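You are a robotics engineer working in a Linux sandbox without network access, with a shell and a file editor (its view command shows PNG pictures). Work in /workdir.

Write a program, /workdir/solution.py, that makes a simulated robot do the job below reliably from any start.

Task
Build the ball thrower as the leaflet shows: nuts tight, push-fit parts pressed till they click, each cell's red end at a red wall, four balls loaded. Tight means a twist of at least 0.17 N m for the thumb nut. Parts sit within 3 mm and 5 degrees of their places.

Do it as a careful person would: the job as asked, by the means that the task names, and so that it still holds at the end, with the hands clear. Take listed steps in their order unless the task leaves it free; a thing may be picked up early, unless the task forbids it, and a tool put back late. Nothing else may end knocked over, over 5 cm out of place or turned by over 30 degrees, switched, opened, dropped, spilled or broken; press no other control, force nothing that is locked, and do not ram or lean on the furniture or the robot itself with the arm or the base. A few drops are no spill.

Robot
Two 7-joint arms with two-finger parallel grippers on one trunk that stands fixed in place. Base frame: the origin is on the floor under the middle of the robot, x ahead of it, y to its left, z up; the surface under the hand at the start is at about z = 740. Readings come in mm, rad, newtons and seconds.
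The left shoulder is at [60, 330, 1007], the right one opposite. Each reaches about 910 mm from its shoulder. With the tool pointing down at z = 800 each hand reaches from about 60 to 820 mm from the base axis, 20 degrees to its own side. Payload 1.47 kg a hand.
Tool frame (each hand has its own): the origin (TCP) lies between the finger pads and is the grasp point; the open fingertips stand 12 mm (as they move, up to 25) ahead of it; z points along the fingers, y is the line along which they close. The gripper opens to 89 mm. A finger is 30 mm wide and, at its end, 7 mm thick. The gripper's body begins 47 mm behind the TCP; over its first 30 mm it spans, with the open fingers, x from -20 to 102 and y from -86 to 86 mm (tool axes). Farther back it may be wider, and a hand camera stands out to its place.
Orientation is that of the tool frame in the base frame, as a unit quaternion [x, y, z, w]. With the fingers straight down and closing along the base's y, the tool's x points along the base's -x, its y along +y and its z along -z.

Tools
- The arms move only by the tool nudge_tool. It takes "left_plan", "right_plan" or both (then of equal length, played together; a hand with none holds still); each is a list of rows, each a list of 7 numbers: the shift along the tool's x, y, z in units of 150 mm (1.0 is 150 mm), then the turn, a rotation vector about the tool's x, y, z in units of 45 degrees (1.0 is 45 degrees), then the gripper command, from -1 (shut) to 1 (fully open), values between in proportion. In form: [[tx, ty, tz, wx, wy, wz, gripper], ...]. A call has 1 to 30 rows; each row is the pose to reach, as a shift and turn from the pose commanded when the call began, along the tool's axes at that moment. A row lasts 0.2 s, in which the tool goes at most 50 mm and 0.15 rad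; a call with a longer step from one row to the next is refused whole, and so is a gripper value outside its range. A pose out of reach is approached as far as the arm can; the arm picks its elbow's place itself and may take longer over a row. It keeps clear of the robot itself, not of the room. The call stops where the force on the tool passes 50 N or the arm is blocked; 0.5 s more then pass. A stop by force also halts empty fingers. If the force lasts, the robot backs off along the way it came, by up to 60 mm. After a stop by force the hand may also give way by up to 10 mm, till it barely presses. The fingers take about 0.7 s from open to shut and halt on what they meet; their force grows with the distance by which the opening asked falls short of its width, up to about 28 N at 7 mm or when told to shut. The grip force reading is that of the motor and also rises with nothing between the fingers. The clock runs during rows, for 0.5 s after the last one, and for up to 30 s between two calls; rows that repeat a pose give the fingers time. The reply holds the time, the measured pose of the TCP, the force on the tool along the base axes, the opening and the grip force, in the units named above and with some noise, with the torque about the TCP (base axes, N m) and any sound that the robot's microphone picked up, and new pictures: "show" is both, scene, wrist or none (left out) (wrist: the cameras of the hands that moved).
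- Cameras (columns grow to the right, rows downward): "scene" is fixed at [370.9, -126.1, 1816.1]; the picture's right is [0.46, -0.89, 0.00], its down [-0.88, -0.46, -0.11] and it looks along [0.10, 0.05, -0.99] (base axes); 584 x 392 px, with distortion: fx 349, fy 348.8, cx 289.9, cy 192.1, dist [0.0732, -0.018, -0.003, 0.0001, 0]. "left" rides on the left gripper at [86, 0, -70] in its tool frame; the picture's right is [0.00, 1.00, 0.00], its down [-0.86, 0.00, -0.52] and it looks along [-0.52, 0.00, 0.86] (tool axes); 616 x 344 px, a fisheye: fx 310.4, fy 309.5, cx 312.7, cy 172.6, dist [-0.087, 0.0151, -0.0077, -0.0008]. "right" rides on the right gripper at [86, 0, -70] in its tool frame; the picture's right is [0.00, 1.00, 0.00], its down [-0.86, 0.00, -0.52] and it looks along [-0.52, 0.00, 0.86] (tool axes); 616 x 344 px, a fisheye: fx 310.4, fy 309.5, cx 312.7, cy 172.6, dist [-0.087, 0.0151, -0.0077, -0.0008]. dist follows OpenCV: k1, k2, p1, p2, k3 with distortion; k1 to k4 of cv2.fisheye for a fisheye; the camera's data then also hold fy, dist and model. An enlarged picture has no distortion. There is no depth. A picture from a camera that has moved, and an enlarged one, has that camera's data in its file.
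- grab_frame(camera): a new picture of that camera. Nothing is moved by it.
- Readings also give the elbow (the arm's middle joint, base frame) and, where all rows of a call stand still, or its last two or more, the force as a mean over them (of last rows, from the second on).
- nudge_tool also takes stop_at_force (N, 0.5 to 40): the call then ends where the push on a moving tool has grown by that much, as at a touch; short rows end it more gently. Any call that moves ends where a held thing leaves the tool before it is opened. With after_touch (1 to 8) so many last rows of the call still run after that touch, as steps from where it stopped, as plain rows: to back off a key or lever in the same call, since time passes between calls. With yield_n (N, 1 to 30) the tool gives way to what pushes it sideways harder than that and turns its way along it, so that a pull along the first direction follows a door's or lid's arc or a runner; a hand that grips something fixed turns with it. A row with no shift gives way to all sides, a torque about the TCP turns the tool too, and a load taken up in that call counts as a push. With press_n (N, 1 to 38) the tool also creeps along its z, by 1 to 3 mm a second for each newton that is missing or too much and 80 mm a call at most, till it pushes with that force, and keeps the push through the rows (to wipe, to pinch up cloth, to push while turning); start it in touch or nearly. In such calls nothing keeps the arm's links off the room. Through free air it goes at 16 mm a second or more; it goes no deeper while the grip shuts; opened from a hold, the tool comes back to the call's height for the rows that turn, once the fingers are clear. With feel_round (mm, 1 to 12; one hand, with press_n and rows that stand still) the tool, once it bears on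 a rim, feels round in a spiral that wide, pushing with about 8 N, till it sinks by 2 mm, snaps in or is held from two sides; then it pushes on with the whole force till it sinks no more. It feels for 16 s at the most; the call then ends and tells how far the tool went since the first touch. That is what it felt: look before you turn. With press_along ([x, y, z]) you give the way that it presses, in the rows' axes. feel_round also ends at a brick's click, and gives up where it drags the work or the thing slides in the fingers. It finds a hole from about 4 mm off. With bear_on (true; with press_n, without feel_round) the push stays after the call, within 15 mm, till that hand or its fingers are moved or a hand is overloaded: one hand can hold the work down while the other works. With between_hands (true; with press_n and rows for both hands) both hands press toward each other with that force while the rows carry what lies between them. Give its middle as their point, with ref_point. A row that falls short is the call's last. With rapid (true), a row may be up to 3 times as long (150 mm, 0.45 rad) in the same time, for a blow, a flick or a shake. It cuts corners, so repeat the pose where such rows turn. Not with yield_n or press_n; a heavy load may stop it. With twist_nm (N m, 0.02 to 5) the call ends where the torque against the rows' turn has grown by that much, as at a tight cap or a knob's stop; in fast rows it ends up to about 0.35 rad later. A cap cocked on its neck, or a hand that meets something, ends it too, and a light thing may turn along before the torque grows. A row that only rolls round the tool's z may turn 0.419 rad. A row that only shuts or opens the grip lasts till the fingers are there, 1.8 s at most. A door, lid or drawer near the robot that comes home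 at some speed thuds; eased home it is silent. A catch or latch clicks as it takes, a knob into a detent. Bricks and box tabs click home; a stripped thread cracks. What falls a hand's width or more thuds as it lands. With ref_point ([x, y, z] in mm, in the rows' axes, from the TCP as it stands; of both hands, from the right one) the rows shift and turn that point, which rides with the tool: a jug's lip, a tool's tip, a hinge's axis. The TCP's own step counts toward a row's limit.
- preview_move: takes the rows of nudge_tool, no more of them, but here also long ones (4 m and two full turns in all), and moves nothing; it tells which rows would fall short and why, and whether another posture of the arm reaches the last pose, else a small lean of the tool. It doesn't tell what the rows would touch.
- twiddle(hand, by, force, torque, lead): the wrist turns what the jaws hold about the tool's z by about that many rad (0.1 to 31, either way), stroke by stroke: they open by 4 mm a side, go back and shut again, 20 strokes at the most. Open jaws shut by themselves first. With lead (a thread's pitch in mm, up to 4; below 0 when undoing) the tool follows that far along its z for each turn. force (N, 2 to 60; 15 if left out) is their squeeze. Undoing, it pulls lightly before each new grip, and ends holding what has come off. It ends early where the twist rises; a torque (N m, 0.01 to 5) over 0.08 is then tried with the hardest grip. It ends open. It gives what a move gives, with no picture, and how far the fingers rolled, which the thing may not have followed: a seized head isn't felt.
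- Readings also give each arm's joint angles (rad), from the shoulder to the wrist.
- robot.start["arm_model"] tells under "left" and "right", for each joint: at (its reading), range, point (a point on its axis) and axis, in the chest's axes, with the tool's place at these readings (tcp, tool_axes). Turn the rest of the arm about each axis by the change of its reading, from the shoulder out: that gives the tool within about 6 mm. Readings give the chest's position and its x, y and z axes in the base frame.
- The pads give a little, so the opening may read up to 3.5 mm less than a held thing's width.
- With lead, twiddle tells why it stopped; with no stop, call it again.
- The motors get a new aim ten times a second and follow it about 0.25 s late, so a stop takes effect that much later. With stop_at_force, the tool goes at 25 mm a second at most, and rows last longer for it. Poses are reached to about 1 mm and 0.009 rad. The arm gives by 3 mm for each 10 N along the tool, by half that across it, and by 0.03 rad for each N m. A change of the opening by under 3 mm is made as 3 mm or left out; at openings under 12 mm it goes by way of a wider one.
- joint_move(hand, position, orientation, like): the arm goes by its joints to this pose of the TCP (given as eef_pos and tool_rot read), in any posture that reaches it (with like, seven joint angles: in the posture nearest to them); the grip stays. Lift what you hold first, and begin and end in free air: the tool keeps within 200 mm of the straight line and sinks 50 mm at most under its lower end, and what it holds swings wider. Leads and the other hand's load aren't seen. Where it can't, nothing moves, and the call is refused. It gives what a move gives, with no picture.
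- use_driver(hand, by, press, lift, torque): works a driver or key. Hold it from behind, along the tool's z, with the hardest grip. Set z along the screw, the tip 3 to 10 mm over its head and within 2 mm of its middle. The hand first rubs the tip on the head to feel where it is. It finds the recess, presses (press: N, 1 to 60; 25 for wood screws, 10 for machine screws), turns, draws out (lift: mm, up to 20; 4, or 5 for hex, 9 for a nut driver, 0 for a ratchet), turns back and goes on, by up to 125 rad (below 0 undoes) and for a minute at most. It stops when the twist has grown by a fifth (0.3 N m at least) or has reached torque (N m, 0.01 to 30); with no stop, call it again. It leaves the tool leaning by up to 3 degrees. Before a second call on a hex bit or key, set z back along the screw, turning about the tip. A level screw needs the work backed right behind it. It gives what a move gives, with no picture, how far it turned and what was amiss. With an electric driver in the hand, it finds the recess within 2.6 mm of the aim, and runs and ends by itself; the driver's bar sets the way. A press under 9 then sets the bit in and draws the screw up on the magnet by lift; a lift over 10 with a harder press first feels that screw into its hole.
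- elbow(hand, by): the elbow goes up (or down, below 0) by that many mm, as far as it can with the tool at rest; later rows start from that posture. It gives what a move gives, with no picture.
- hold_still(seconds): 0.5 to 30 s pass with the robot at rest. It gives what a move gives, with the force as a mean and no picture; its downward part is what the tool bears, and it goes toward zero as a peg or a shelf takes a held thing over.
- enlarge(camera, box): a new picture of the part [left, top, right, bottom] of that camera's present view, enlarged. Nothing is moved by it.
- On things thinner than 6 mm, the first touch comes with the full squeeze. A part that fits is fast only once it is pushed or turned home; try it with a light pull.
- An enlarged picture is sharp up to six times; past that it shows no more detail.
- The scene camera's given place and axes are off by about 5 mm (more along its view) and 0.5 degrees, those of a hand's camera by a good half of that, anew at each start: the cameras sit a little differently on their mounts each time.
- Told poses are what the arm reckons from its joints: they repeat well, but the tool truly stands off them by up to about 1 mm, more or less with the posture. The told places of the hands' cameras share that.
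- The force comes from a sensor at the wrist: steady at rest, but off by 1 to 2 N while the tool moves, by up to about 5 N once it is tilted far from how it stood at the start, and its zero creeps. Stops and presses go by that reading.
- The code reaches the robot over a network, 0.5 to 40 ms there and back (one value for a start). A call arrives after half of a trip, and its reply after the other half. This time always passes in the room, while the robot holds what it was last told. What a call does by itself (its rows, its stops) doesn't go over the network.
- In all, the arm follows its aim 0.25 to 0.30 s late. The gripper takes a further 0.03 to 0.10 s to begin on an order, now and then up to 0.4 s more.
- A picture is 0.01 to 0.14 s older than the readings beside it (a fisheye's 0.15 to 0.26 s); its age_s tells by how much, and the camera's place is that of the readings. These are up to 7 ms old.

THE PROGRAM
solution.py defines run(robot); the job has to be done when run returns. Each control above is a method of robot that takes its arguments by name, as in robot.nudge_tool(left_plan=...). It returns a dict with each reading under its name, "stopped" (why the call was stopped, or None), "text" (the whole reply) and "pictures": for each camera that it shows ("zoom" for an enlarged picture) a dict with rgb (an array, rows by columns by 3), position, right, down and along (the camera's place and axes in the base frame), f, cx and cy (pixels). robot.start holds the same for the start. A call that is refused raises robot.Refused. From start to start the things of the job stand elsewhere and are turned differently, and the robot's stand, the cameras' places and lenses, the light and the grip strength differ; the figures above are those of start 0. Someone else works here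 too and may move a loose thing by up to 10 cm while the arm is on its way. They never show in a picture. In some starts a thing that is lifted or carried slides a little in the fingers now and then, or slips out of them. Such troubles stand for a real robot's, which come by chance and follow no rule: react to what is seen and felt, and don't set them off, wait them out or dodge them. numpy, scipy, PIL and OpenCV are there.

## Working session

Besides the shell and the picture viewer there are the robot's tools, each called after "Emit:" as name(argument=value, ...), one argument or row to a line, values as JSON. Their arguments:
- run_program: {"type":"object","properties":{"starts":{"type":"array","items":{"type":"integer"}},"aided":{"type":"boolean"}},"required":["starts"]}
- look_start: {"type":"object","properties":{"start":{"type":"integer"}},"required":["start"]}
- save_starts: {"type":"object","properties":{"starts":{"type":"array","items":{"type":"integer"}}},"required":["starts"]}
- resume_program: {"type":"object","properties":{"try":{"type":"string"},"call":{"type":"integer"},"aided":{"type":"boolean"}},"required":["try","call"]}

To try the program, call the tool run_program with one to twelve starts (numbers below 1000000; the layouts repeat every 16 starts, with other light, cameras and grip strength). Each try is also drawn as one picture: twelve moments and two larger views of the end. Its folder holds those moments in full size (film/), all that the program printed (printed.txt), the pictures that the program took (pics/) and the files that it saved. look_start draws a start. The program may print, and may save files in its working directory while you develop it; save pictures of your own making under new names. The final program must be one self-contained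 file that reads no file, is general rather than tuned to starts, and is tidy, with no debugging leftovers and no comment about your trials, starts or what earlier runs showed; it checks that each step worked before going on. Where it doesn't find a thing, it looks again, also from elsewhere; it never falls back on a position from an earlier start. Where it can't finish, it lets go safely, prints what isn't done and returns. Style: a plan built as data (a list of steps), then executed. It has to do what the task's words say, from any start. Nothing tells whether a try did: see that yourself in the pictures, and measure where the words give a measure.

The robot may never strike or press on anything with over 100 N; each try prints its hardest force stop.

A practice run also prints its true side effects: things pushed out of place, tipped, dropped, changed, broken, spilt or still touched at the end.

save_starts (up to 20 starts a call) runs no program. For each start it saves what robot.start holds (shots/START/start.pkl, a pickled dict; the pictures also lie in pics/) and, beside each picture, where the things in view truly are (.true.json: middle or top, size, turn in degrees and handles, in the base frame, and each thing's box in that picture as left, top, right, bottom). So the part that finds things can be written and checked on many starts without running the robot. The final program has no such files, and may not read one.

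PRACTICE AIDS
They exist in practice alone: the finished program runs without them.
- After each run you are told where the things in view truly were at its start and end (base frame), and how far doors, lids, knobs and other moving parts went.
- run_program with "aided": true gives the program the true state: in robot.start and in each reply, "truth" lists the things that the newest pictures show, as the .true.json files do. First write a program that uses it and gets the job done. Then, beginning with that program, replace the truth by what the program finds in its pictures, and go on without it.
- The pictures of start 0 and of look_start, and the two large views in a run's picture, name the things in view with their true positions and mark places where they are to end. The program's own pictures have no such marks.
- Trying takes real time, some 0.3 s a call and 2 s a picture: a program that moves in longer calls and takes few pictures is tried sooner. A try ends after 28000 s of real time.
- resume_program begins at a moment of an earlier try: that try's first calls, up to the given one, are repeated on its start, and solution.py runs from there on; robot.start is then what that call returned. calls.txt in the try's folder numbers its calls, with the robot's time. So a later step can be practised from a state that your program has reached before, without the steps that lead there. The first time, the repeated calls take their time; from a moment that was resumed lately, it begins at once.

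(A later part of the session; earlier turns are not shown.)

```bash
cd /workdir && ls && wc -l src/*.py dev/*.py && cat build.sh && cat src/0*.py src/10_geometry.py src/20_shape.py
```

```text
build.sh
dev
pics
runs
shots
solution.py
src
start0
    10 src/00_head.py
    72 src/10_geometry.py
   189 src/20_shape.py
   128 src/25_parts.py
   116 src/27_kinds.py
    92 src/30_view.py
    77 src/32_fit.py
   131 src/34_find.py
   195 src/40_arm.py
   226 src/50_bench.py
   181 src/55_moves.py
    70 src/60_work.py
    37 dev/colours.py
     2 dev/core.py
    18 dev/leaf.py
    56 dev/lib0.py
    12 dev/loc.py
    26 dev/m_base.py
     9 dev/m_base2.py
     9 dev/m_base3.py
    18 dev/m_fing.py
    72 dev/m_parts.py
    72 dev/measure.py
     6 dev/mkresume.py
    13 dev/old_edges.py
    22 dev/ortho.py
     8 dev/reach.py
     7 dev/sh.py
    10 dev/t1.py
    26 dev/t10.py
    12 dev/t11.py
    16 dev/t12.py
    16 dev/t13.py
    19 dev/t14.py
    21 dev/t15.py
    23 dev/t16.py
    20 dev/t17.py
    11 dev/t2.py
    15 dev/t3.py
    12 dev/t4.py
    21 dev/t5.py
    11 dev/t6.py
    10 dev/t7.py
    10 dev/t8.py
    21 dev/tri.py
    22 dev/viz.py
     8 dev/x1.py
    73 dev/x2.py
   105 dev/x3.py
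    25 dev/x4.py
   108 dev/x5.py
     5 dev/x6.py
     1 dev/x_blob.py
    51 dev/x_common.py
    43 dev/x_log.py
  2589 total
#!/bin/bash
cd /workdir; cat src/[0-9]*.py "$@" | python3 -c "import sys; print(sys.stdin.read().rstrip())" > solution.py; python3 -c "import ast;ast.parse(open('solution.py').read())"; wc -l solution.py
"""Builds the ball thrower as its leaflet shows."""
import functools
import itertools
from dataclasses import dataclass, field

import cv2
import numpy as np
from scipy.spatial.transform import Rotation


# ---------------------------------------------------------------- geometry

X, Y, Z = np.eye(3)


def unit(v):
    return v / (np.linalg.norm(v, axis=-1, keepdims=True) + 1e-12)


def dot(a, b):
    return (a * b).sum(-1)


def turn(axis, degrees):
    return Rotation.from_rotvec(np.asarray(axis, float) * np.radians(degrees)).as_matrix()


def angle_between(a, b):
    return np.degrees(np.arccos(np.clip(dot(unit(a), unit(b)), -1, 1)))


def wrap(degrees, period=360.0):
    return (degrees + period / 2) % period - period / 2


class Pose:
    """A frame, or an array of frames: its origin p (mm) and its axes, the columns of R."""

    def __init__(self, p=(0, 0, 0), R=np.eye(3)):
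        self.p, self.R = np.array(p, float), np.array(R, float)

    @staticmethod
    def stack(poses):
        return Pose([pose.p for pose in poses], [pose.R for pose in poses])

    def __getitem__(self, index):
        return Pose(self.p[index], self.R[index])

    def __mul__(self, other):
        return Pose((self.R @ other.p[..., None])[..., 0] + self.p, self.R @ other.R)

    def __call__(self, points):
        return np.asarray(points, float) @ self.R.T + self.p

    def inverse(self):
        return Pose(-self.R.T @ self.p, self.R.T)

    def shifted(self, by):
        return Pose(self.p + by, self.R)

    def raised(self, by):
        return self.shifted(by * Z)

    def changed(self, six, about):
        """Shifted by six[:3] and turned by six[3:] (rad) about a point, in the outer axes."""
        R = cv2.Rodrigues(np.asarray(six[3:], float))[0]
        return Pose(R @ (self.p - about) + about + six[:3], R @ self.R)

    def blend(self, other, share):
        spin = Rotation.from_matrix(self.R.T @ other.R).as_rotvec()
        return Pose(self.p + share * (other.p - self.p), self.R @ Rotation.from_rotvec(share * spin).as_matrix())

    def gap(self, other):
        """The distance (mm) and the angle (degrees) to another frame."""
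        cosine = (np.trace(self.R.T @ other.R) - 1) / 2
        return float(np.linalg.norm(self.p - other.p)), float(np.degrees(np.arccos(np.clip(cosine, -1, 1))))

    @property
    def heading(self):
        return float(np.degrees(np.arctan2(self.R[1, 0], self.R[0, 0])))


# ---------------------------------------------------------------- shapes

class Shape:
    """A part as boxes and turned bodies: its edges, its coloured skin and the room that it fills."""

    def __init__(self, step=2.0):
        self.step = step
        self.edges, self.skin, self.cones, self.boxes, self.tubes, self.balls = [], [], [], [], [], []

    def count(self, length, least=1):
        return max(least, int(length / self.step + 0.4137))

    def line(self, a, b):
        a, b = np.array(a, float), np.array(b, float)
        n = self.count(np.linalg.norm(b - a))
        points = a + np.outer((np.arange(n) + 0.5) / n, b - a)
        self.edges.append(np.hstack([points, np.tile(unit(b - a), (n, 1))]))
        return self

    def rectangle(self, x0, x1, y0, y1, z):
        corners = [(x0, y0, z), (x1, y0, z), (x1, y1, z), (x0, y1, z)]
        for a, b in zip(corners, corners[1:] + corners[:1]):
            self.line(a, b)
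        return self

    def spokes(self, radius):
        n = self.count(2 * np.pi * radius, 12)
        a = (np.arange(n) + 0.5) * 2 * np.pi / n
        return np.stack([np.cos(a), np.sin(a), 0 * a], 1)

    def circle(self, radius, z, at=(0, 0)):
        out = self.spokes(radius)
        self.edges.append(np.hstack([out * radius + [*at, z], np.cross(Z, out)]))
        return self

    def cover(self, points, normals, colour):
        self.skin.append((points, np.broadcast_to(normals, points.shape), colour))

    def box(self, x0, x1, y0, y1, z0, z1, colour, edges="tsb"):
        """edges: which of the top, side and bottom edges can be seen."""
        low, high = np.array([x0, y0, z0], float), np.array([x1, y1, z1], float)
        if "t" in edges:
            self.rectangle(x0, x1, y0, y1, z1)
        if "b" in edges:
            self.rectangle(x0, x1, y0, y1, z0)
        if "s" in edges:
            for x, y in itertools.product((x0, x1), (y0, y1)):
                self.line((x, y, z0), (x, y, z1))
        ticks = []
        for a, b in zip(low, high):
            n = self.count(b - a)
            ticks.append(a + (b - a) * (np.arange(n) + 0.5) / n)
        for axis, (sign, level) in itertools.product(range(3), ((-1, low), (1, high))):
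            face = [[level[i]] if i == axis else ticks[i] for i in range(3)]
            self.cover(np.stack(np.meshgrid(*face), -1).reshape(-1, 3), sign * np.eye(3)[axis], colour)
        self.boxes.append((low, high))
        return self

    def pocket(self, x0, x1, y0, y1, z0, z1, wall, colour):
        """Four walls round a hollow."""
        self.box(x0, x0 + wall, y0, y1, z0, z1, colour, "").box(x1 - wall, x1, y0, y1, z0, z1, colour, "")
        self.box(x0, x1, y0, y0 + wall, z0, z1, colour, "").box(x0, x1, y1 - wall, y1, z0, z1, colour, "")
        for x, y in itertools.product((x0, x1), (y0, y1)):
            self.line((x, y, z0), (x, y, z1))
        return self.rectangle(x0, x1, y0, y1, z0).rectangle(x0, x1, y0, y1, z1)

    def lathe(self, outline, colour, at=(0, 0), bore=0.0, rims=None, clear=False):
        """A turned body. outline: (radius, z) from the bottom up; rims: which of its corners show as edges."""
        outline, centre = np.array(outline, float), np.array([*at, 0.0])
        for i in range(len(outline)) if rims is None else rims:
            self.circle(*outline[i], at)
        path = np.vstack([(bore, outline[0, 1]), outline, (bore, outline[-1, 1])])
        for a, b in zip(path, path[1:]):
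            n = self.count(np.linalg.norm(b - a))
            nr, nz = unit(np.array([b[1] - a[1], a[0] - b[0]]))
            for radius, z in a + np.outer((np.arange(n) + 0.5) / n, b - a):
                out = self.spokes(radius)
                self.cover(centre + out * radius + z * Z, out * nr + nz * Z, colour)
                if b[1] - a[1] > 1.6:
                    self.cones.append((*at, z, radius, (b[0] - a[0]) / (b[1] - a[1])))
        for a, b in zip(outline, outline[1:]):
            cuts = np.linspace(a, b, int(abs(b[0] - a[0]) / 1.5) + 2)
            for (r0, z0), (r1, z1) in zip(cuts, cuts[1:]):
                self.tubes.append((*at, z0, z1, min(r0, r1), bore, clear))
        return self

    def sphere(self, radius, colour):
        a = np.linspace(0.1, np.pi - 0.1, 13)
        self.lathe(np.stack([radius * np.sin(a), -radius * np.cos(a)], 1), colour, rims=())
        self.cones = []
        self.balls.append(radius)
        return self

    def done(self):
        self.edges = np.vstack(self.edges) if self.edges else np.zeros((0, 6))
        self.cones = np.array(self.cones).reshape(-1, 5)
        self.points = np.vstack([s[0] for s in self.skin])
        self.normals = np.vstack([s[1] for s in self.skin])
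        self.colours = np.concatenate([np.full(len(s[0]), s[2]) for s in self.skin])
        self.boxes, self.tubes = np.array(self.boxes).reshape(-1, 2, 3), np.array(self.tubes).reshape(-1, 7)
        self.low, self.high = self.points.min(0), self.points.max(0)
        self.middle, self.radius = (self.low + self.high) / 2, np.linalg.norm(self.high - self.low) / 2
        return self

    def corners(self, margin=0.0):
        return np.array(list(itertools.product(*zip(self.low - margin, self.high + margin))))

    def distance(self, points):
        """How far each of the points (in the shape's frame) is from the solid; below 0 inside it."""
        q = points[:, None]
        x, y, z0, z1, radius, bore, _ = self.tubes.T
        r = np.hypot(q[..., 0] - x, q[..., 1] - y)
        off_tubes = np.stack([np.maximum(r - radius, np.where(bore > 0, bore - r, -radius)),
                              np.maximum(z0 - q[..., 2], q[..., 2] - z1)], -1)
        off_boxes = np.maximum(self.boxes[:, 0] - q, q - self.boxes[:, 1])
        return np.hstack([np.linalg.norm(np.maximum(off, 0), axis=-1) + np.minimum(off.max(-1), 0)
                          for off in (off_tubes, off_boxes)]).min(1)

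    def hides(self, points, eye, play=0.15):
        """Which of the points (in the shape's frame) it hides from the eye."""
        q, way = points[:, None], (eye - points)[:, None] + 1e-9
        a, b = (self.boxes[:, 0] + play - q) / way, (self.boxes[:, 1] - play - q) / way
        gone = (np.maximum(np.minimum(a, b).max(-1), 0) < np.minimum(np.maximum(a, b).min(-1), 1)).any(1)
        x, y, z0, z1, radius, bore, clear = self.tubes.T
        a, b = (z0 + play / 3 - q[..., 2]) / way[..., 2], (z1 - play / 3 - q[..., 2]) / way[..., 2]
        first, last = np.maximum(np.minimum(a, b), 0), np.minimum(np.maximum(a, b), 1)
        dx, dy, wx, wy = q[..., 0] - x, q[..., 1] - y, way[..., 0], way[..., 1]
        closest = np.clip(-(dx * wx + dy * wy) / (wx * wx + wy * wy), first, last)
        least, r0, r1 = (np.hypot(dx + t * wx, dy + t * wy) for t in (closest, first, last))
        return gone | ((first < last) & (least < radius - play) & (np.maximum(r0, r1) > bore + play) & (clear == 0)).any(1)

    def outline(self, eye):
        """Points and tangents of the edges and of the round bodies' contours, and which of them exist."""
        found, real = [self.edges], [np.ones(len(self.edges), bool)]
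        x, y, z, radius, slope = self.cones.T
        cosine = (radius + slope * (eye[2] - z)) / (np.hypot(eye[0] - x, eye[1] - y) + 1e-6)
        for side in (-1, 1):
            a = np.arctan2(eye[1] - y, eye[0] - x) + side * np.arccos(np.clip(cosine, -1, 1))
            out = np.stack([np.cos(a), np.sin(a), 0 * a], 1)
            found.append(np.hstack([self.cones[:, :3] + out * radius[:, None], unit(out * slope[:, None] + Z)]))
            real.append(abs(cosine) < 0.98)
        for radius in self.balls:
            far, way = np.linalg.norm(eye), unit(eye)
            across = unit(np.cross(way, [0.6, 0.8, 0.0]))
            out = self.spokes(radius) @ np.array([across, np.cross(way, across), way])
            ring = way * radius ** 2 / far + out * radius * np.sqrt(1 - (radius / far) ** 2)
            found.append(np.hstack([ring, np.cross(way, out)]))
            real.append(np.ones(len(out), bool))
        found = np.vstack(found)
        return found[:, :3], found[:, 3:], np.concatenate(real)


class Assembly:
    """Shapes that are fixed to each other, as far as fitting them to a picture goes."""

    def __init__(self, members):
        self.members, self.middle = members, members[0][0].middle

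    def hides(self, points, eye):
        return hidden(points, eye, self.members)

    def outline(self, eye):
        found = []
        for shape, pose in self.members:
            points, tangents, real = shape.outline(pose.inverse()(eye))
            found.append((pose(points), tangents @ pose.R.T, real))
        return [np.concatenate(each) for each in zip(*found)]


def hidden(points, eye, solids):
    """Which points the solids, pairs of a shape and its pose, hide from the eye."""
    gone = np.zeros(len(points), bool)
    for shape, pose in solids:
        back = pose.inverse()
        gone[~gone] = shape.hides(back(points[~gone]), back(eye))
    return gone


def clearance(points, solids, enough=8.0):
    """The least distance from the points to the solids."""
    least = enough
    for shape, pose in solids:
        local = pose.inverse()(points)
        near = local[((local > shape.low - least) & (local < shape.high + least)).all(1)]
        if len(near):
            least = min(least, shape.distance(near).min())
    return least
```

```bash
cd /workdir && cat src/25_parts.py src/27_kinds.py
```

```text
# ---------------------------------------------------------------- the kit's shapes (mm)
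# Each has its origin under its middle. The base's x runs along the clamp plate, its y to the back.

ANY, WOOD, GREY, DARK, WHITE, RED, ORANGE, YELLOW, LIME, TEAL, BLUE, MAT = range(12)
DECK = 18.0     # the top of the base, over the mat
TABLE = 740.0   # the top of the table, over the floor


def base_shape():
    s = Shape(2.5).box(-119.3, 119.3, -84.5, 84.5, 3, DECK, WOOD, "t")
    for side in (-1, 1):
        cup = (side * 47.5, -50)
        s.lathe([(16, DECK), (16, 29.2)], GREY, cup, bore=12.6).circle(13.7, 29.2, cup).circle(12.6, DECK, cup)
        s.lathe([(2.9, DECK), (2.9, 63.9), (2, 65.1)], ANY, (side * 96, -50), rims=(2,))
    s.pocket(-18.45, 18.45, -12.45, 24.45, DECK, 26.55, 3.2, GREY).rectangle(-15.25, 15.25, -9.25, 21.25, DECK)
    s.pocket(-14.25, 14.25, 52.5, 70.55, DECK, 51.5, 2.5, GREY).rectangle(-12.7, 12.7, 54, 69, 51.5)
    s.box(57.3, 98.7, 48.2, 54.2, DECK, 23.85, DARK).box(54.85, 101.15, 21.8, 27.8, DECK, 23.85, DARK)
    for y in (16, 56):
        s.box(-114, -42, y - 12, y + 12, DECK, 19.55, DARK, "tb")
        s.box(-114.1, -111.2, y - 9, y + 9, 19.55, 36.8, DARK, "ts").box(-44.7, -41.9, y - 9, y + 9, 19.55, 36.8, RED, "ts")
        for x, (a, b) in itertools.product((-102, -54), ((-12, -9.6), (9.6, 12))):
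            s.box(x - 3, x + 3, y + a, y + b, 19.55, 30.8, DARK, "ts")
    return s.done()


def motor_shape():
    s = Shape(1.5).lathe([(12.1, 0), (12.1, 4.8)], DARK).lathe([(12.1, 4.8), (12.1, 30.3), (11.3, 31)], ANY, rims=(1, 2))
    s.lathe([(5.5, 31), (5.5, 49.6), (4.2, 50.8)], YELLOW, rims=(0, 1))
    return s.lathe([(4, 50.8), (4, 65.8), (2.8, 67)], YELLOW, rims=(1, 2)).done()


def spacer_shape():
    return Shape(1.2).lathe([(7.5, 0), (7.5, 31.2)], DARK, bore=3.3).circle(4.55, 31.2).circle(4.55, 0).done()


def plate_shape():
    s = Shape(2.5).box(-109, 109, -21, 21, 0.3, 4.7, WHITE)
    for side, z in itertools.product((-1, 1), (0.3, 4.7)):
        s.circle(6.8, z, (side * 47.5, 0)).circle(3.8, z, (side * 96, 0))
    return s.done()


def nut_shape():
    s = Shape(1.2).lathe([(7.5, 0), (7.5, 4.7)], ANY, bore=3.2, rims=(0,))
    return s.lathe([(12.5, 4.7), (12.5, 14.75)], RED, bore=3.2).circle(3.3, 14.75).done()


def wheel_shape():
    s = Shape(2).lathe([(25.8, 0), (28, 2.7), (28, 18.9), (25.8, 21.6)], DARK, bore=20.8, rims=(1, 2, 3))
    s.lathe([(20.8, 0), (20.8, 21.6)], YELLOW, bore=4.2)
    return s.circle(19.35, 21.6).circle(8, 21.8).circle(5.45, 21.8).done()


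def cell_shape():
    """Its z runs along it, from its middle to the red end."""
    s = Shape(1.5).lathe([(8.6, -32.1), (9.15, -31.55), (9.15, 21)], TEAL, rims=(0, 2)).circle(5.05, -32.3)
    return s.lathe([(9.15, 21), (9.15, 31.55), (8.6, 32.1)], RED, rims=(1,)).done()


def board_shape():
    s = Shape(1.5).box(-23, 23, -15, 15, 8.2, 9.6, RED)
    s.box(-19.1, 19.1, 11.8, 14.5, 0, 8.2, DARK, "sb").box(-21.55, 21.55, -14.5, -11.8, 0, 8.2, DARK, "sb")
    s.box(-22, -8, -14, 14, 9.6, 21.6, DARK).box(3.55, 16.45, -6.45, 6.45, 9.6, 17.6, ANY)
    return s.lathe([(3, 17.6), (3, 29.4), (2, 30.4)], ANY, (10, 0), rims=(1, 2)).done()


def knob_shape():
    return Shape(1.2).lathe([(9.55, 0), (9.55, 15.9), (8.4, 17)], WHITE).done()


def servo_shape():
    s = Shape(1.2).box(-11.5, 11.5, -6, 6, 0, 22, BLUE)
    s.box(-16, -11.5, -6, 6, 16, 17.8, BLUE).box(11.5, 16, -6, 6, 16, 17.8, BLUE)
    s.lathe([(5.8, 22), (5.8, 26.2)], BLUE, (-5.5, 0)).lathe([(3.5, 26.2), (3.5, 30.7)], WHITE, (-5.5, 0))
    return s.box(-2.5, 18.5, -2.5, 2.5, 29.2, 30.6, WHITE, "t").done()


def feeder_shape():
    s = Shape(2.5).box(-15, 15, -15, 15, 0, 36.5, ORANGE, "sb").box(-25, 25, -28, 24.8, 36.5, 39, ORANGE)
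    s.box(-25, -21.6, -18, 24.8, 39, 83.4, ORANGE, "ts").box(21.6, 25, -18, 24.8, 39, 83.4, ORANGE, "ts")
    s.box(-21.6, 21.6, 21.8, 24.8, 39, 50.2, ORANGE, "t").box(-21.6, 21.6, 21.8, 24.8, 64, 83.4, ORANGE, "tb")
    s.lathe([(26.95, 83.4), (26.95, 89.4)], ORANGE, bore=21.3, rims=(0,))
    return s.lathe([(26.95, 89.4), (26.95, 99.4)], ORANGE, bore=23.9, rims=(1,)).circle(25.4, 99.4).circle(23.9, 89.4).done()


def tube_shape():
    s = Shape(2.5).lathe([(23.55, 0), (23.55, 99.5)], ANY, bore=21.3, rims=(0,), clear=True)
    return s.lathe([(24.4, 99.5), (28.95, 119.5)], BLUE, bore=21.3).circle(21.1, 99.5).circle(26.65, 119.5).done()


def ball_shape():
    """Its origin is its middle."""
    return Shape(2).sphere(20, LIME).done()


def finger_reach(opening):
    """How far the fingertips stand ahead of the TCP at that opening."""
    return np.sqrt(55 ** 2 - (opening / 2 - 8.9) ** 2) - 30


@functools.lru_cache(maxsize=None)
def hand_shape(opening, whole=True):
    """The gripper in the tool frame: its fingers, and if whole also the links, the body and the camera."""
    s, tip, half = Shape(3 if whole else 1.2), finger_reach(opening), opening / 2
    knee = 86 - 0.36 * (89 - opening)
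    for side in (-1, 1):
        def piece(width, y0, y1, z0, z1):
            s.box(-width, width, *sorted((side * y0, side * y1)), z0, z1, DARK, "")

        piece(15.6, half + 0.1, half + 6.5, tip - 37, tip - 0.6)
        piece(8, half + 6.5, half + 13.5, tip - 37, tip - 8)
        piece(13, half + 3, half + 18, tip - 60, tip - 37)
        if whole:
            piece(10, half + 18, half + 27, tip - 70, tip - 47)
            piece(10, half + 27, half + 37, tip - 75, tip - 55)
            piece(8, 40, knee, tip - 90, tip - 62)
        s.line((-15, side * half, tip - 33), (-15, side * half, tip - 3))
        s.line((-13, side * half, tip - 0.6), (13, side * half, tip - 0.6))
        for y in (1.85, 6.6):
            s.line((16.45, side * (half + y), tip - 35), (16.45, side * (half + y), tip - 4))
        s.line((15.3, side * (half + 2), tip - 0.45), (15.3, side * (half + 6.4), tip - 0.45))
    if whole:
        s.step = 6
        s.box(-21, 31, -51, 51, -80, -45, WHITE, "").box(-55, 38, -51, 51, -160, -78, WHITE, "")
        s.box(73, 111, -16, 16, -100, -61, DARK, "").box(38, 80, -7, 7, -125, -88, DARK, "")
    return s.done()


@dataclass(frozen=True)
class Grip:
    """The pads close on the point, width apart, along the part's y turned by spin; their tips pass it by one of depths."""
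    width: float
    point: tuple
    depths: tuple
    spin: float = 0


@dataclass(eq=False)
class Kind:
    """A kind of part. Its first grip is the one to fit it with; the others serve to stand it up."""
    name: str
    shape: Shape
    colour: int
    usual: float               # the share of its edges that a good picture bears out
    grips: tuple = ()
    period: float = 0          # the turn about its z after which it looks the same; 0 if it is round
    reversible: bool = False   # whether it looks the same upside down

    @property
    def upright(self):
        """How it is turned in the thrower, against the base."""
        return turn(Y, 90) if self is CELL else np.eye(3)

    @property
    def coloured(self):
        """The middle of the skin that has its main colour."""
        return self.shape.points[self.shape.colours == self.colour].mean(0)

    def tilt(self, R):
        """How far that turn tips it from how it is in the thrower (degrees)."""
        tilt = abs(angle_between(R[2], Z) - angle_between(self.upright[2], Z))
        return 0.0 if self is BALL else min(tilt, 180 - tilt) if self.reversible else tilt

    def likenesses(self, pose):
        """The poses in which it looks as it does at this one."""
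        poses = [pose * Pose(R=turn(Z, spin)) for spin in np.arange(0, 360, self.period or 15)]
        return poses + [each * self.reversal for each in poses if self.reversible]

    @property
    def reversal(self):
        return Pose(2 * self.shape.middle * Z, turn(X, 180))

    def nearest(self, pose, other):
        """Of the poses in which it looks as it does at pose, the one nearest to the other."""
        if self.reversible and pose.R[:, 2] @ other.R[:, 2] < 0:
            pose = pose * self.reversal
        R = pose.R.T @ other.R
        spin = np.degrees(np.arctan2(R[1, 0] - R[0, 1], R[0, 0] + R[1, 1]))
        return pose * Pose(R=R if self is BALL else turn(Z, spin - wrap(spin, self.period) if self.period else spin))


BASE = Kind("base", base_shape(), WOOD, 0.55, period=360)
PLATE = Kind("clamp plate", plate_shape(), WHITE, 0.7, (Grip(42, (0, 0, 2.5), (7, 4, 1.5)),), 180, True)
FEEDER = Kind("feeder", feeder_shape(), ORANGE, 0.6,
              (Grip(54, (0, 0, 91), (10, 6)), Grip(54, (0, 0, 91), (10, 6), 90),
               Grip(30, (0, 0, 22), (10, 6)), Grip(30, (0, 0, 22), (10, 6), 90)), 360)
TUBE = Kind("tube", tube_shape(), BLUE, 0.68,
            (Grip(58, (0, 0, 117.5), (14, 10)), Grip(47, (0, 0, 75), (10, 6)), Grip(47, (0, 0, 25), (10, 6))))
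WHEEL = Kind("flywheel", wheel_shape(), YELLOW, 0.5, (Grip(56, (0, 0, 10.8), (7.5, 4, 1)),), reversible=True)
BALL = Kind("ball", ball_shape(), LIME, 0.7, (Grip(40, (0, 0, 0), (8, 5)),))
CELL = Kind("cell", cell_shape(), TEAL, 0.7, (Grip(18.3, (0, 0, 0), (6, 3, 1)), Grip(18.3, (0, 0, 15), (6, 3)),
                                              Grip(18.3, (0, 0, -15), (6, 3))))
BOARD = Kind("control board", board_shape(), RED, 0.5, (Grip(30, (0, 0, 9), (2,)), Grip(46, (0, 0, 9), (6, 3), 90)), 360)
MOTOR = Kind("motor", motor_shape(), YELLOW, 0.52, (Grip(24, (0, 0, 22), (8, 5, 2)),))
SERVO = Kind("servo", servo_shape(), BLUE, 0.55,
             (Grip(12, (-2, 0, 21), (3.5, 1)), Grip(12, (0, 0, 13), (5, 2)), Grip(32, (0, 0, 17), (5, 2), 90)), 360)
NUT = Kind("thumb nut", nut_shape(), RED, 0.65, (Grip(25, (0, 0, 9.7), (6, 3, 1)),))
KNOB = Kind("knob", knob_shape(), WHITE, 0.5, (Grip(19.1, (0, 0, 11), (6, 3)), Grip(19.1, (0, 0, 8), (3, 1))))
SPACER = Kind("spacer", spacer_shape(), DARK, 0.66, (Grip(15, (0, 0, 22), (10, 5, 2)),), reversible=True)
KINDS = (BASE, PLATE, FEEDER, TUBE, WHEEL, BALL, CELL, BOARD, MOTOR, SERVO, NUT, KNOB, SPACER)  # the largest first


# ---------------------------------------------------------------- the leaflet

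@dataclass(eq=False)
class Step:
    """One part to fit, and its place on the base."""
    name: str
    kind: Kind
    place: tuple
    finish: str          # how it gets home: it rests, is screwed, is pushed in the grip, is pressed by the fingertips, or drops
    entry: float         # how far over its place it first meets its seat
    inside: float = 0    # below this height it has found its way in
    top: tuple = ()      # where fingertips can press on it: x and z from its place, and how far apart they are

    @property
    def seat(self):
        return Pose(self.place, self.kind.upright)


PLAN = [
    Step("left motor", MOTOR, (-47.5, -50, DECK), "rest", 12, 3),
    Step("right motor", MOTOR, (47.5, -50, DECK), "rest", 12, 3),
    Step("left spacer", SPACER, (-96, -50, DECK), "rest", 47, 3),
    Step("right spacer", SPACER, (96, -50, DECK), "rest", 47, 3),
    Step("clamp plate", PLATE, (0, -50, 49), "rest", 36, 2.5),
    Step("left thumb nut", NUT, (-96, -50, 54), "screw", 11, 8.3),
    Step("right thumb nut", NUT, (96, -50, 54), "screw", 11, 8.3),
    Step("left flywheel", WHEEL, (-47.5, -50, 67), "push", 18, 8, (0, 21.6, 36)),
    Step("right flywheel", WHEEL, (47.5, -50, 67), "push", 18, 8, (0, 21.6, 36)),
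    Step("front cell", CELL, (-78, 16, 29), "push", 17, 3, (0, 9.2, 0)),
    Step("back cell", CELL, (-78, 56, 29), "push", 17, 3, (0, 9.2, 0)),
    Step("control board", BOARD, (78, 38, DECK), "push", 6, 3.5, (10, 30.4, 0)),
    Step("knob", KNOB, (88, 38, 36.5), "push", 12, 6, (0, 17, 0)),
    Step("servo", SERVO, (0, 61.5, 43), "push", 9, 5, (-2, 30.7, 0)),
    Step("feeder", FEEDER, (0, 6, DECK), "press", 9, 5, (0, 99.4, 43)),
    Step("tube", TUBE, (0, 6, 107.9), "press", 10, 6, (0, 119.5, 46)),
    Step("first ball", BALL, (0, 6, 77), "drop", 162),
    Step("second ball", BALL, (0, 6, 117), "drop", 122),
    Step("third ball", BALL, (0, 6, 157), "drop", 82),
    Step("fourth ball", BALL, (0, 6, 197), "drop", 42),
]
```

```bash
cd /workdir && cat src/30_view.py src/32_fit.py src/34_find.py
```

```text
# ---------------------------------------------------------------- pictures

# Each colour against the mat's: the logs of red / green, of blue / green and of the brightness, with their spreads.
TINTS = {WOOD: ((0.45, -0.02, 0.55), (0.12, 0.1, 0.35)), GREY: ((0.31, 0.24, -0.15), (0.13, 0.11, 0.4)),
         DARK: ((0.25, 0.19, -0.95), (0.2, 0.13, 0.4)), WHITE: ((0.25, 0.22, 0.8), (0.11, 0.09, 0.35)),
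         RED: ((1.1, 0.2, 0.3), (0.3, 0.15, 0.5)), ORANGE: ((0.93, -0.6, 0.4), (0.2, 0.22, 0.5)),
         YELLOW: ((0.38, -0.75, 0.3), (0.15, 0.3, 0.5)), LIME: ((-0.07, -0.5, 0.5), (0.13, 0.17, 0.4)),
         TEAL: ((-0.52, 0.27, 0.3), (0.2, 0.13, 0.45)), BLUE: ((-0.05, 0.85, 0.2), (0.28, 0.25, 0.55)),
         MAT: ((0.0, 0.0, -0.1), (0.07, 0.06, 0.35))}


class View:
    """One picture and its camera; told is where the robot says that the camera was, mount corrects that."""

    def __init__(self, picture, mount=Pose(), mat=(-0.24, -0.2, 4.5)):
        self.rgb = np.ascontiguousarray(picture["rgb"])
        axes = np.stack([picture[k] for k in ("right", "down", "along")], 1)
        self.told = Pose(picture["position"], Rotation.from_matrix(axes).as_matrix())
        self.camera = self.told * mount
        self.focal = np.array([picture["f"], picture.get("fy", picture["f"])], float)
        self.centre = np.array([picture["cx"], picture["cy"]], float)
        self.model, self.dist = picture.get("model"), picture.get("dist")
        self.size = np.array(self.rgb.shape[1::-1])
        self.smooth = {}
        logs = np.log(self.blurred(0.7 if self.model else 1.5) + 8)
        self.tones = np.dstack([logs[..., 0] - logs[..., 1], logs[..., 2] - logs[..., 1], logs.max(-1)])
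        self.mat, some = np.array(mat), self.tones[::4, ::4].reshape(-1, 3)
        for _ in range(4):
            green = np.linalg.norm(some[:, :2] - self.mat[:2], axis=1) < 0.13
            if green.mean() > 0.02:
                self.mat = np.median(some[green], 0)

    def gains(self):
        """For each colour and pixel, from -1 to 1: whether the pixel has that colour rather than another."""
        tones = np.moveaxis(self.tones - np.float32(self.mat), -1, 0).copy()
        likely = np.zeros((MAT + 1, *tones.shape[1:]), np.float32)
        for colour, (means, spreads) in TINTS.items():
            likely[colour] = np.exp(-0.5 * sum(((tone - mean) / spread) ** 2 for tone, mean, spread in zip(tones, means, spreads)))
        rivals = likely.sum(0) - likely + 0.012
        for colour, kin in ((GREY, DARK), (DARK, GREY), (YELLOW, ORANGE), (ORANGE, YELLOW), (WHITE, GREY)):
            rivals[colour] -= 0.9 * likely[kin]
        gains = (likely - rivals) / (likely + rivals)
        gains[ANY] = -0.3 * gains[MAT]
        return gains

    def sample(self, maps, points, layer=0):
        """The maps' values where these points appear; 0 outside the picture."""
        pixels = self.project(points)
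        u, v = np.moveaxis(np.clip(pixels + 0.5, 0, self.size - 1).astype(int), -1, 0)
        return maps.reshape(-1, *self.size[::-1])[layer, v, u] * self.within(pixels, 0)

    def project(self, points, camera=None):
        camera = camera or self.camera
        q = (points - camera.p) @ camera.R
        if self.model == "fisheye":
            r = np.hypot(q[..., 0], q[..., 1]) + 1e-9
            t = np.arctan2(r, q[..., 2])
            bent = t * np.polyval([*self.dist[::-1], 1], np.minimum(t, 1.15) ** 2)
            flat = q[..., :2] * (np.where(t < 1.15, bent, 50) / r)[..., None]
        else:
            flat = q[..., :2] / np.maximum(q[..., 2:], 1e-3)
            if self.model:
                flat = flat * np.polyval([self.dist[1], self.dist[0], 1], np.minimum((flat ** 2).sum(-1), 1.5))[..., None]
        return flat * self.focal + self.centre

    def within(self, pixels, margin=3):
        return ((pixels > margin) & (pixels < self.size - 1 - margin)).all(-1)

    def scale(self, point):
        """Pixels for a millimetre at that point."""
        return self.focal[0] / np.linalg.norm(point - self.camera.p)

    def blurred(self, sigma):
        sigma = max(0.7, round(sigma * 2) / 2)
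        if sigma not in self.smooth:
            self.smooth[sigma] = cv2.GaussianBlur(self.rgb.astype(np.float32), (0, 0), sigma)
        return self.smooth[sigma]

    def steps(self, pixels, normals, reach, sigma):
        """Offsets along the normals (px), and how sharply the colour changes there."""
        pitch = max(0.5, sigma / 2)
        offsets = np.arange(-np.ceil(reach / pitch) - 2, np.ceil(reach / pitch) + 3) * pitch
        profile = 0
        for aside in (-1.5 * sigma, 0, 1.5 * sigma):
            at = (pixels + aside * normals[:, ::-1] * [1, -1])[:, None] + offsets[:, None] * normals[:, None]
            profile = profile + cv2.remap(self.blurred(sigma), at.astype(np.float32), None, cv2.INTER_LINEAR,
                                          borderMode=cv2.BORDER_REPLICATE)
        change = (profile[:, 2:] - profile[:, :-2]) / (profile.mean(1, keepdims=True) + 75)
        return offsets[1:-1], np.linalg.norm(change, axis=-1) * max(sigma, 1) / (2 * pitch)


def edge_points(view, shape, pose, others, most=700):
    """The shape's edge points that the view can see (in the shape's frame), with their tangents."""
    points, tangents, seen = shape.outline(pose.inverse()(view.camera.p))
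    index = np.flatnonzero(seen & view.within(view.project(pose(points)), 6))
    index = index[::len(index) // (2 * most) + 1]
    index = index[~hidden(pose(points[index]), view.camera.p, [(shape, pose), *others])]
    return points[index], tangents[index]


def edges_across(view, pixels, normals, scale, reach, keep):
    """The sharpest edges within reach along each normal: their offsets (mm) and how plain they are (0 to 1)."""
    offsets, sharp = view.steps(pixels, normals, reach * scale, float(np.clip(0.2 * scale, 0.7, 2.0)))
    a, b, c = sharp[:, :-2], sharp[:, 1:-1], sharp[:, 2:]
    height = np.where((b >= a) & (b > c), b, 0)
    place = offsets[1:-1] + np.clip(0.5 * (a - c) / (a - 2 * b + c - 1e-9), -0.5, 0.5) * (offsets[1] - offsets[0])
    best = np.argsort(-height, 1)[:, :keep]
    height = np.take_along_axis(height, best, 1)
    plain = 0.7 * np.clip((height - 0.012) / 0.03, 0, 1) + 0.3 * np.clip((height - 0.04) / 0.1, 0, 1)
    return np.take_along_axis(place, best, 1) / scale, plain


def best_state(slopes, places, plain, state, reach):
    """Searches for the state (in units of the spread) that lays the most model edges on picture edges."""
    chance = np.random.default_rng(0)
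    grid = np.arange(-reach - 1, reach + 1.01, 0.08)
    rows, tried = np.arange(len(slopes)), state[None]
    for blur, stride, children in ((0.9, 0.5 * reach, 1500), (0.8, 0.8, 40), (0.6, 0.6, 40), (0.45, 0.4, 40),
                                   (0.3, 0.25, 40), (0.25, 0.15, 40)):
        table = (plain[..., None] * np.exp(-0.5 * ((grid - places[..., None]) / blur) ** 2)).max(1)
        table[:, [0, -1]] = 0
        shape = np.linalg.cholesky(np.linalg.inv(np.eye(6) + 2 * slopes.T @ slopes / (len(slopes) * stride ** 2)))
        steps = chance.standard_normal((children, len(tried), 6)) @ shape.T
        tried = np.vstack([tried, (tried + steps).reshape(-1, 6)])
        index = np.clip(((tried - state) @ slopes.T - grid[0]) / 0.08 + 0.5, 0, len(grid) - 1).astype(int)
        merit = table[rows, index].mean(1) - 0.006 * (tried ** 2).sum(1)
        tried = tried[np.argsort(-merit)[:16]]
    return tried[0]


def fit(view, shape, guess, spread, others=(), reach=4.0, axes=np.eye(3), start=None):
    """Fits a shape's edges to a picture. spread: the guess's likely error along (mm) and about (degrees) the axes.

    Returns the pose and the share of the edges that the picture bears out.
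    """
    spread = np.r_[spread[:3], np.radians(spread[3:])]
    both, about = np.kron(np.eye(2), axes), guess(shape.middle)
    state, weights = np.zeros(6), np.zeros(1)
    if start is not None:
        state = both.T @ np.r_[start(shape.middle) - about, Rotation.from_matrix(start.R @ guess.R.T).as_rotvec()] / spread

    def posed(state):
        return guess.changed(both @ (state * spread), about)

    for wide in (reach, 0, 0) if reach < 2.5 else (reach, 1.5, 0, 0):
        pose = posed(state)
        points, tangents = edge_points(view, shape, pose, others, 250 if wide else 700)
        if len(points) < 12:
            return pose, 0.0
        pixels, scale = view.project(pose(points)), view.scale(pose(points).mean(0))
        normals = unit(view.project(pose(points + 0.1 * tangents)) - pixels)[:, ::-1] * [1, -1]
        slopes = np.stack([((view.project(posed(state + nudge)(points)) - pixels) * normals).sum(1)
                           for nudge in 0.01 * np.eye(6)], 1) / (0.01 * scale)
        places, plain = edges_across(view, pixels, normals, scale, wide + 1, 6 if wide else 3)
        if wide:
            state = best_state(slopes, places, plain, state, wide)
            continue
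        first, blur = state, max(0.17, 0.6 / scale)
        for _ in range(5):
            misses = places - (slopes @ (state - first))[:, None]
            merit = plain / (1 + (misses / blur) ** 2) ** 2
            weights, misses = merit.max(1), misses[np.arange(len(misses)), merit.argmax(1)]
            trust = weights / (0.25 * blur) ** 2 * min(1.0, 40 / (weights.sum() + 1e-9))
            state = state + np.linalg.solve(slopes.T @ (slopes * trust[:, None]) + np.eye(6),
                                            slopes.T @ (trust * misses) - state)
    return posed(state), float(weights.mean())


# ---------------------------------------------------------------- finding parts by their colours

def resting(shape, R, at, level):
    """The shape turned by R, with its middle over the point at and its lowest point on the level."""
    lowest = (shape.points @ R[2]).min()
    return Pose([*(at[:2] - (R @ shape.middle)[:2]), level - lowest], R)


@functools.lru_cache(maxsize=None)
def rests(kind):
    """The turns in which a part can lie on a flat top, the one that it has in the thrower first."""
    points = kind.shape.points - kind.shape.points.mean(0)
    chance, found = np.random.default_rng(0), [kind.upright]
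    for up in (Z, -Z, X, -X, Y, -Y) if kind.period else (Z, -Z, X):
        for stride in np.repeat((0.1, 0.05, 0.02, 0.005), 3):
            tried = unit(np.vstack([up, up + stride * chance.standard_normal((30, 3)) * (1, bool(kind.period), 1)]))
            up = tried[np.argmax((points @ tried.T).min(0))]
        if all(angle_between(up, R[2]) > 25 for R in found) and kind is not BALL:
            found.append(Rotation.align_vectors([Z], [up])[0].as_matrix())
    return found


def laid_flat(kind, pose, eye, level):
    """The pose in which it would lie flat on the level and look nearly the same from the eye, or None."""
    if kind is BALL:
        pose = Pose(pose.p)
    for up in (R[2] for R in rests(kind)):
        if not kind.period:
            up = np.r_[unit(pose.R[2, :2]) * np.hypot(*up[:2]), up[2]]
        if angle_between(up, pose.R[2]) < 15:
            R, middle = Rotation.align_vectors([Z], [pose.R @ up])[0].as_matrix() @ pose.R, pose(kind.shape.middle)
            height = resting(kind.shape, R, middle, level)(kind.shape.middle)[2]
            return resting(kind.shape, R, eye + (middle - eye) * (height - eye[2]) / (middle[2] - eye[2]), level)
    return None


def unexplained(view, solids):
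    """The view's gain for every colour, less what the known solids account for."""
    gains, known = view.gains, np.zeros(view.size[::-1], bool)
    for shape, pose in solids:
        points = pose(shape.points)
        pixels = view.project(points)
        inside = view.within(pixels, -10)
        if inside.any():
            reach = (shape.step + 1.5) * view.scale(points[inside].mean(0)) + 1
            for colour in set(shape.colours[inside]):
                dots = np.ones(known.shape, np.uint8)
                dots[tuple(np.clip(pixels[inside & (shape.colours == colour)], 0, view.size - 1).astype(int).T[::-1])] = 0
                known |= (cv2.distanceTransform(dots, cv2.DIST_L2, 3) < reach) & (gains[colour] > -0.5)
    return np.where(known, np.minimum(gains, 0), gains)


def colour_spots(view, gains, kind, grid, count):
    """Those points of the grid at which the part's main colour shows most, the best first."""
    if not len(grid):
        return []
    area = (kind.shape.colours == kind.colour).sum() * kind.shape.step ** 2
    radius = np.sqrt(area / 4 / np.pi)
    blur = 0.45 * radius * view.scale(grid[np.argmin(np.linalg.norm(grid - view.camera.p, axis=1))])
    merit = view.sample(cv2.GaussianBlur(np.maximum(gains[kind.colour], 0), (0, 0), blur), grid)
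    merit *= view.sample(gains[kind.colour], grid) > 0
    spots = []
    while len(spots) < count and merit.max() > 0.12:
        spots.append(grid[merit.argmax()])
        merit[np.linalg.norm(grid - spots[-1], axis=1) < max(1.5 * radius, kind.shape.radius)] = 0
    return spots


@functools.lru_cache(maxsize=None)
def aspects(kind):
    """Some of a part's skin about its middle, directions all round, and how much of each bit shows from each."""
    shape, k = kind.shape, np.arange(160) + 0.5
    up, round_about = 1 - 2 * k / len(k), k * np.pi * (3 - 5 ** 0.5)
    ways = np.stack([np.sqrt(1 - up ** 2) * np.cos(round_about), np.sqrt(1 - up ** 2) * np.sin(round_about), up], 1)
    some = np.random.default_rng(0).choice(len(shape.points), 1500 if kind is BASE else 600)
    points, normals = shape.points[some], shape.normals[some]
    shown = np.array([np.maximum(normals @ way, 0) * ~shape.hides(points + 0.3 * normals, 2000 * way) for way in ways])
    kept = shown[up > 0.5 if kind is BASE else up > -1].max(0) > 0.3
    return points[kept] - shape.middle, shape.colours[some][kept], ways, shown[:, kept] / shown.sum(1).mean()


def colour_poses(view, gains, kind, spot, turns, levels, loose=False):
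    """Poses that explain the colours round a spot, the best first, each with how well its colours show (-1 to 1).

    A loose part may lean any way and lie at any height.
    """
    shape, eye, chance = kind.shape, view.camera.p, np.random.default_rng(0)
    points, colours, ways, shown = aspects(kind)
    anchors, ray = points[colours == kind.colour], unit(spot - eye)
    starts = [resting(shape, turn(Z, yaw) @ R, spot, level) for R in turns for level in levels
              for yaw in range(0, 360 if kind.period or loose or abs(R[2, 2]) < 0.9 else 1, 45)]
    R, p = np.array([pose.R for pose in starts])[:, None], np.array([pose(shape.middle) for pose in starts])[:, None]
    for stride, children in ((1, 80), (0.7, 30), (0.5, 30), (0.3, 30), (0.2, 30), (0.1, 30), (0.05, 30)):
        dice = chance.standard_normal((len(R), children, 7)) * stride
        dice[:, 0] = 0
        twist = dice[..., :3] * (0.35 * loose, 0.35 * loose, 0.3)
        R = Rotation.from_rotvec(twist.reshape(-1, 3)).as_matrix().reshape(*twist.shape, 3) @ R
        if stride == 1:
            anchor = (R @ anchors[chance.integers(len(anchors), size=R.shape[:2])][..., None])[..., 0]
            p = eye + ray * ((p + anchor - eye)[..., 2:] / ray[2]) - anchor
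        p = p + 0.3 * min(shape.radius, 80) * dice[..., 3:6] * (stride < 1, stride < 1, 0) + 15 * loose * dice[..., 6:] * ray
        weight = shown[(np.einsum("abij,abi->abj", R, eye - p) @ ways.T).argmax(-1)]
        total = dot(weight, view.sample(gains, p[:, :, None] + points @ np.swapaxes(R, -1, -2), colours))
        merit = total * (np.linalg.norm(spot - eye) / np.linalg.norm(p - eye, axis=-1)) ** 2
        share = total / (weight @ np.where(colours == ANY, 0.15, 1))
        best = merit.argmax(1)
        merit, share, R, p = (each[np.arange(len(best)), best] for each in (merit, share, R, p))
        order = np.argsort(-merit)[:max(8, len(merit) * 2 // 3)]
        share, R, p = share[order], R[order, None], p[order, None]
    found = []
    for value, R, p in zip(share, R[:, 0], p[:, 0]):
        pose = Pose(p - R @ shape.middle, R)
        if all(np.any(np.greater(kind.nearest(other, pose).gap(pose), (5, 15))) for _, other in found):
            found.append((value, pose))
    return found


def agreement(view, shape, pose, others):
    """The share of the shape's skin in view that has its colour there, and the share of it that is in view."""
    some = np.flatnonzero(shape.colours != ANY)
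    some = some[::len(some) // 1200 + 1]
    points = pose(shape.points[some])
    weight = np.maximum((shape.normals[some] @ pose.R.T * unit(view.camera.p - points)).sum(1) - 0.15, 0)
    weight[weight > 0] *= ~hidden(points[weight > 0], view.camera.p, [(shape, pose)])
    whole = weight.sum() + 1e-9
    weight *= view.within(view.project(points))
    weight[weight > 0] *= ~hidden(points[weight > 0], view.camera.p, others)
    gains = view.sample(view.gains, points, shape.colours[some])
    return float(weight @ (gains + 1) / 2 / (weight.sum() + 1e-9)), float(weight.sum() / whole)
```

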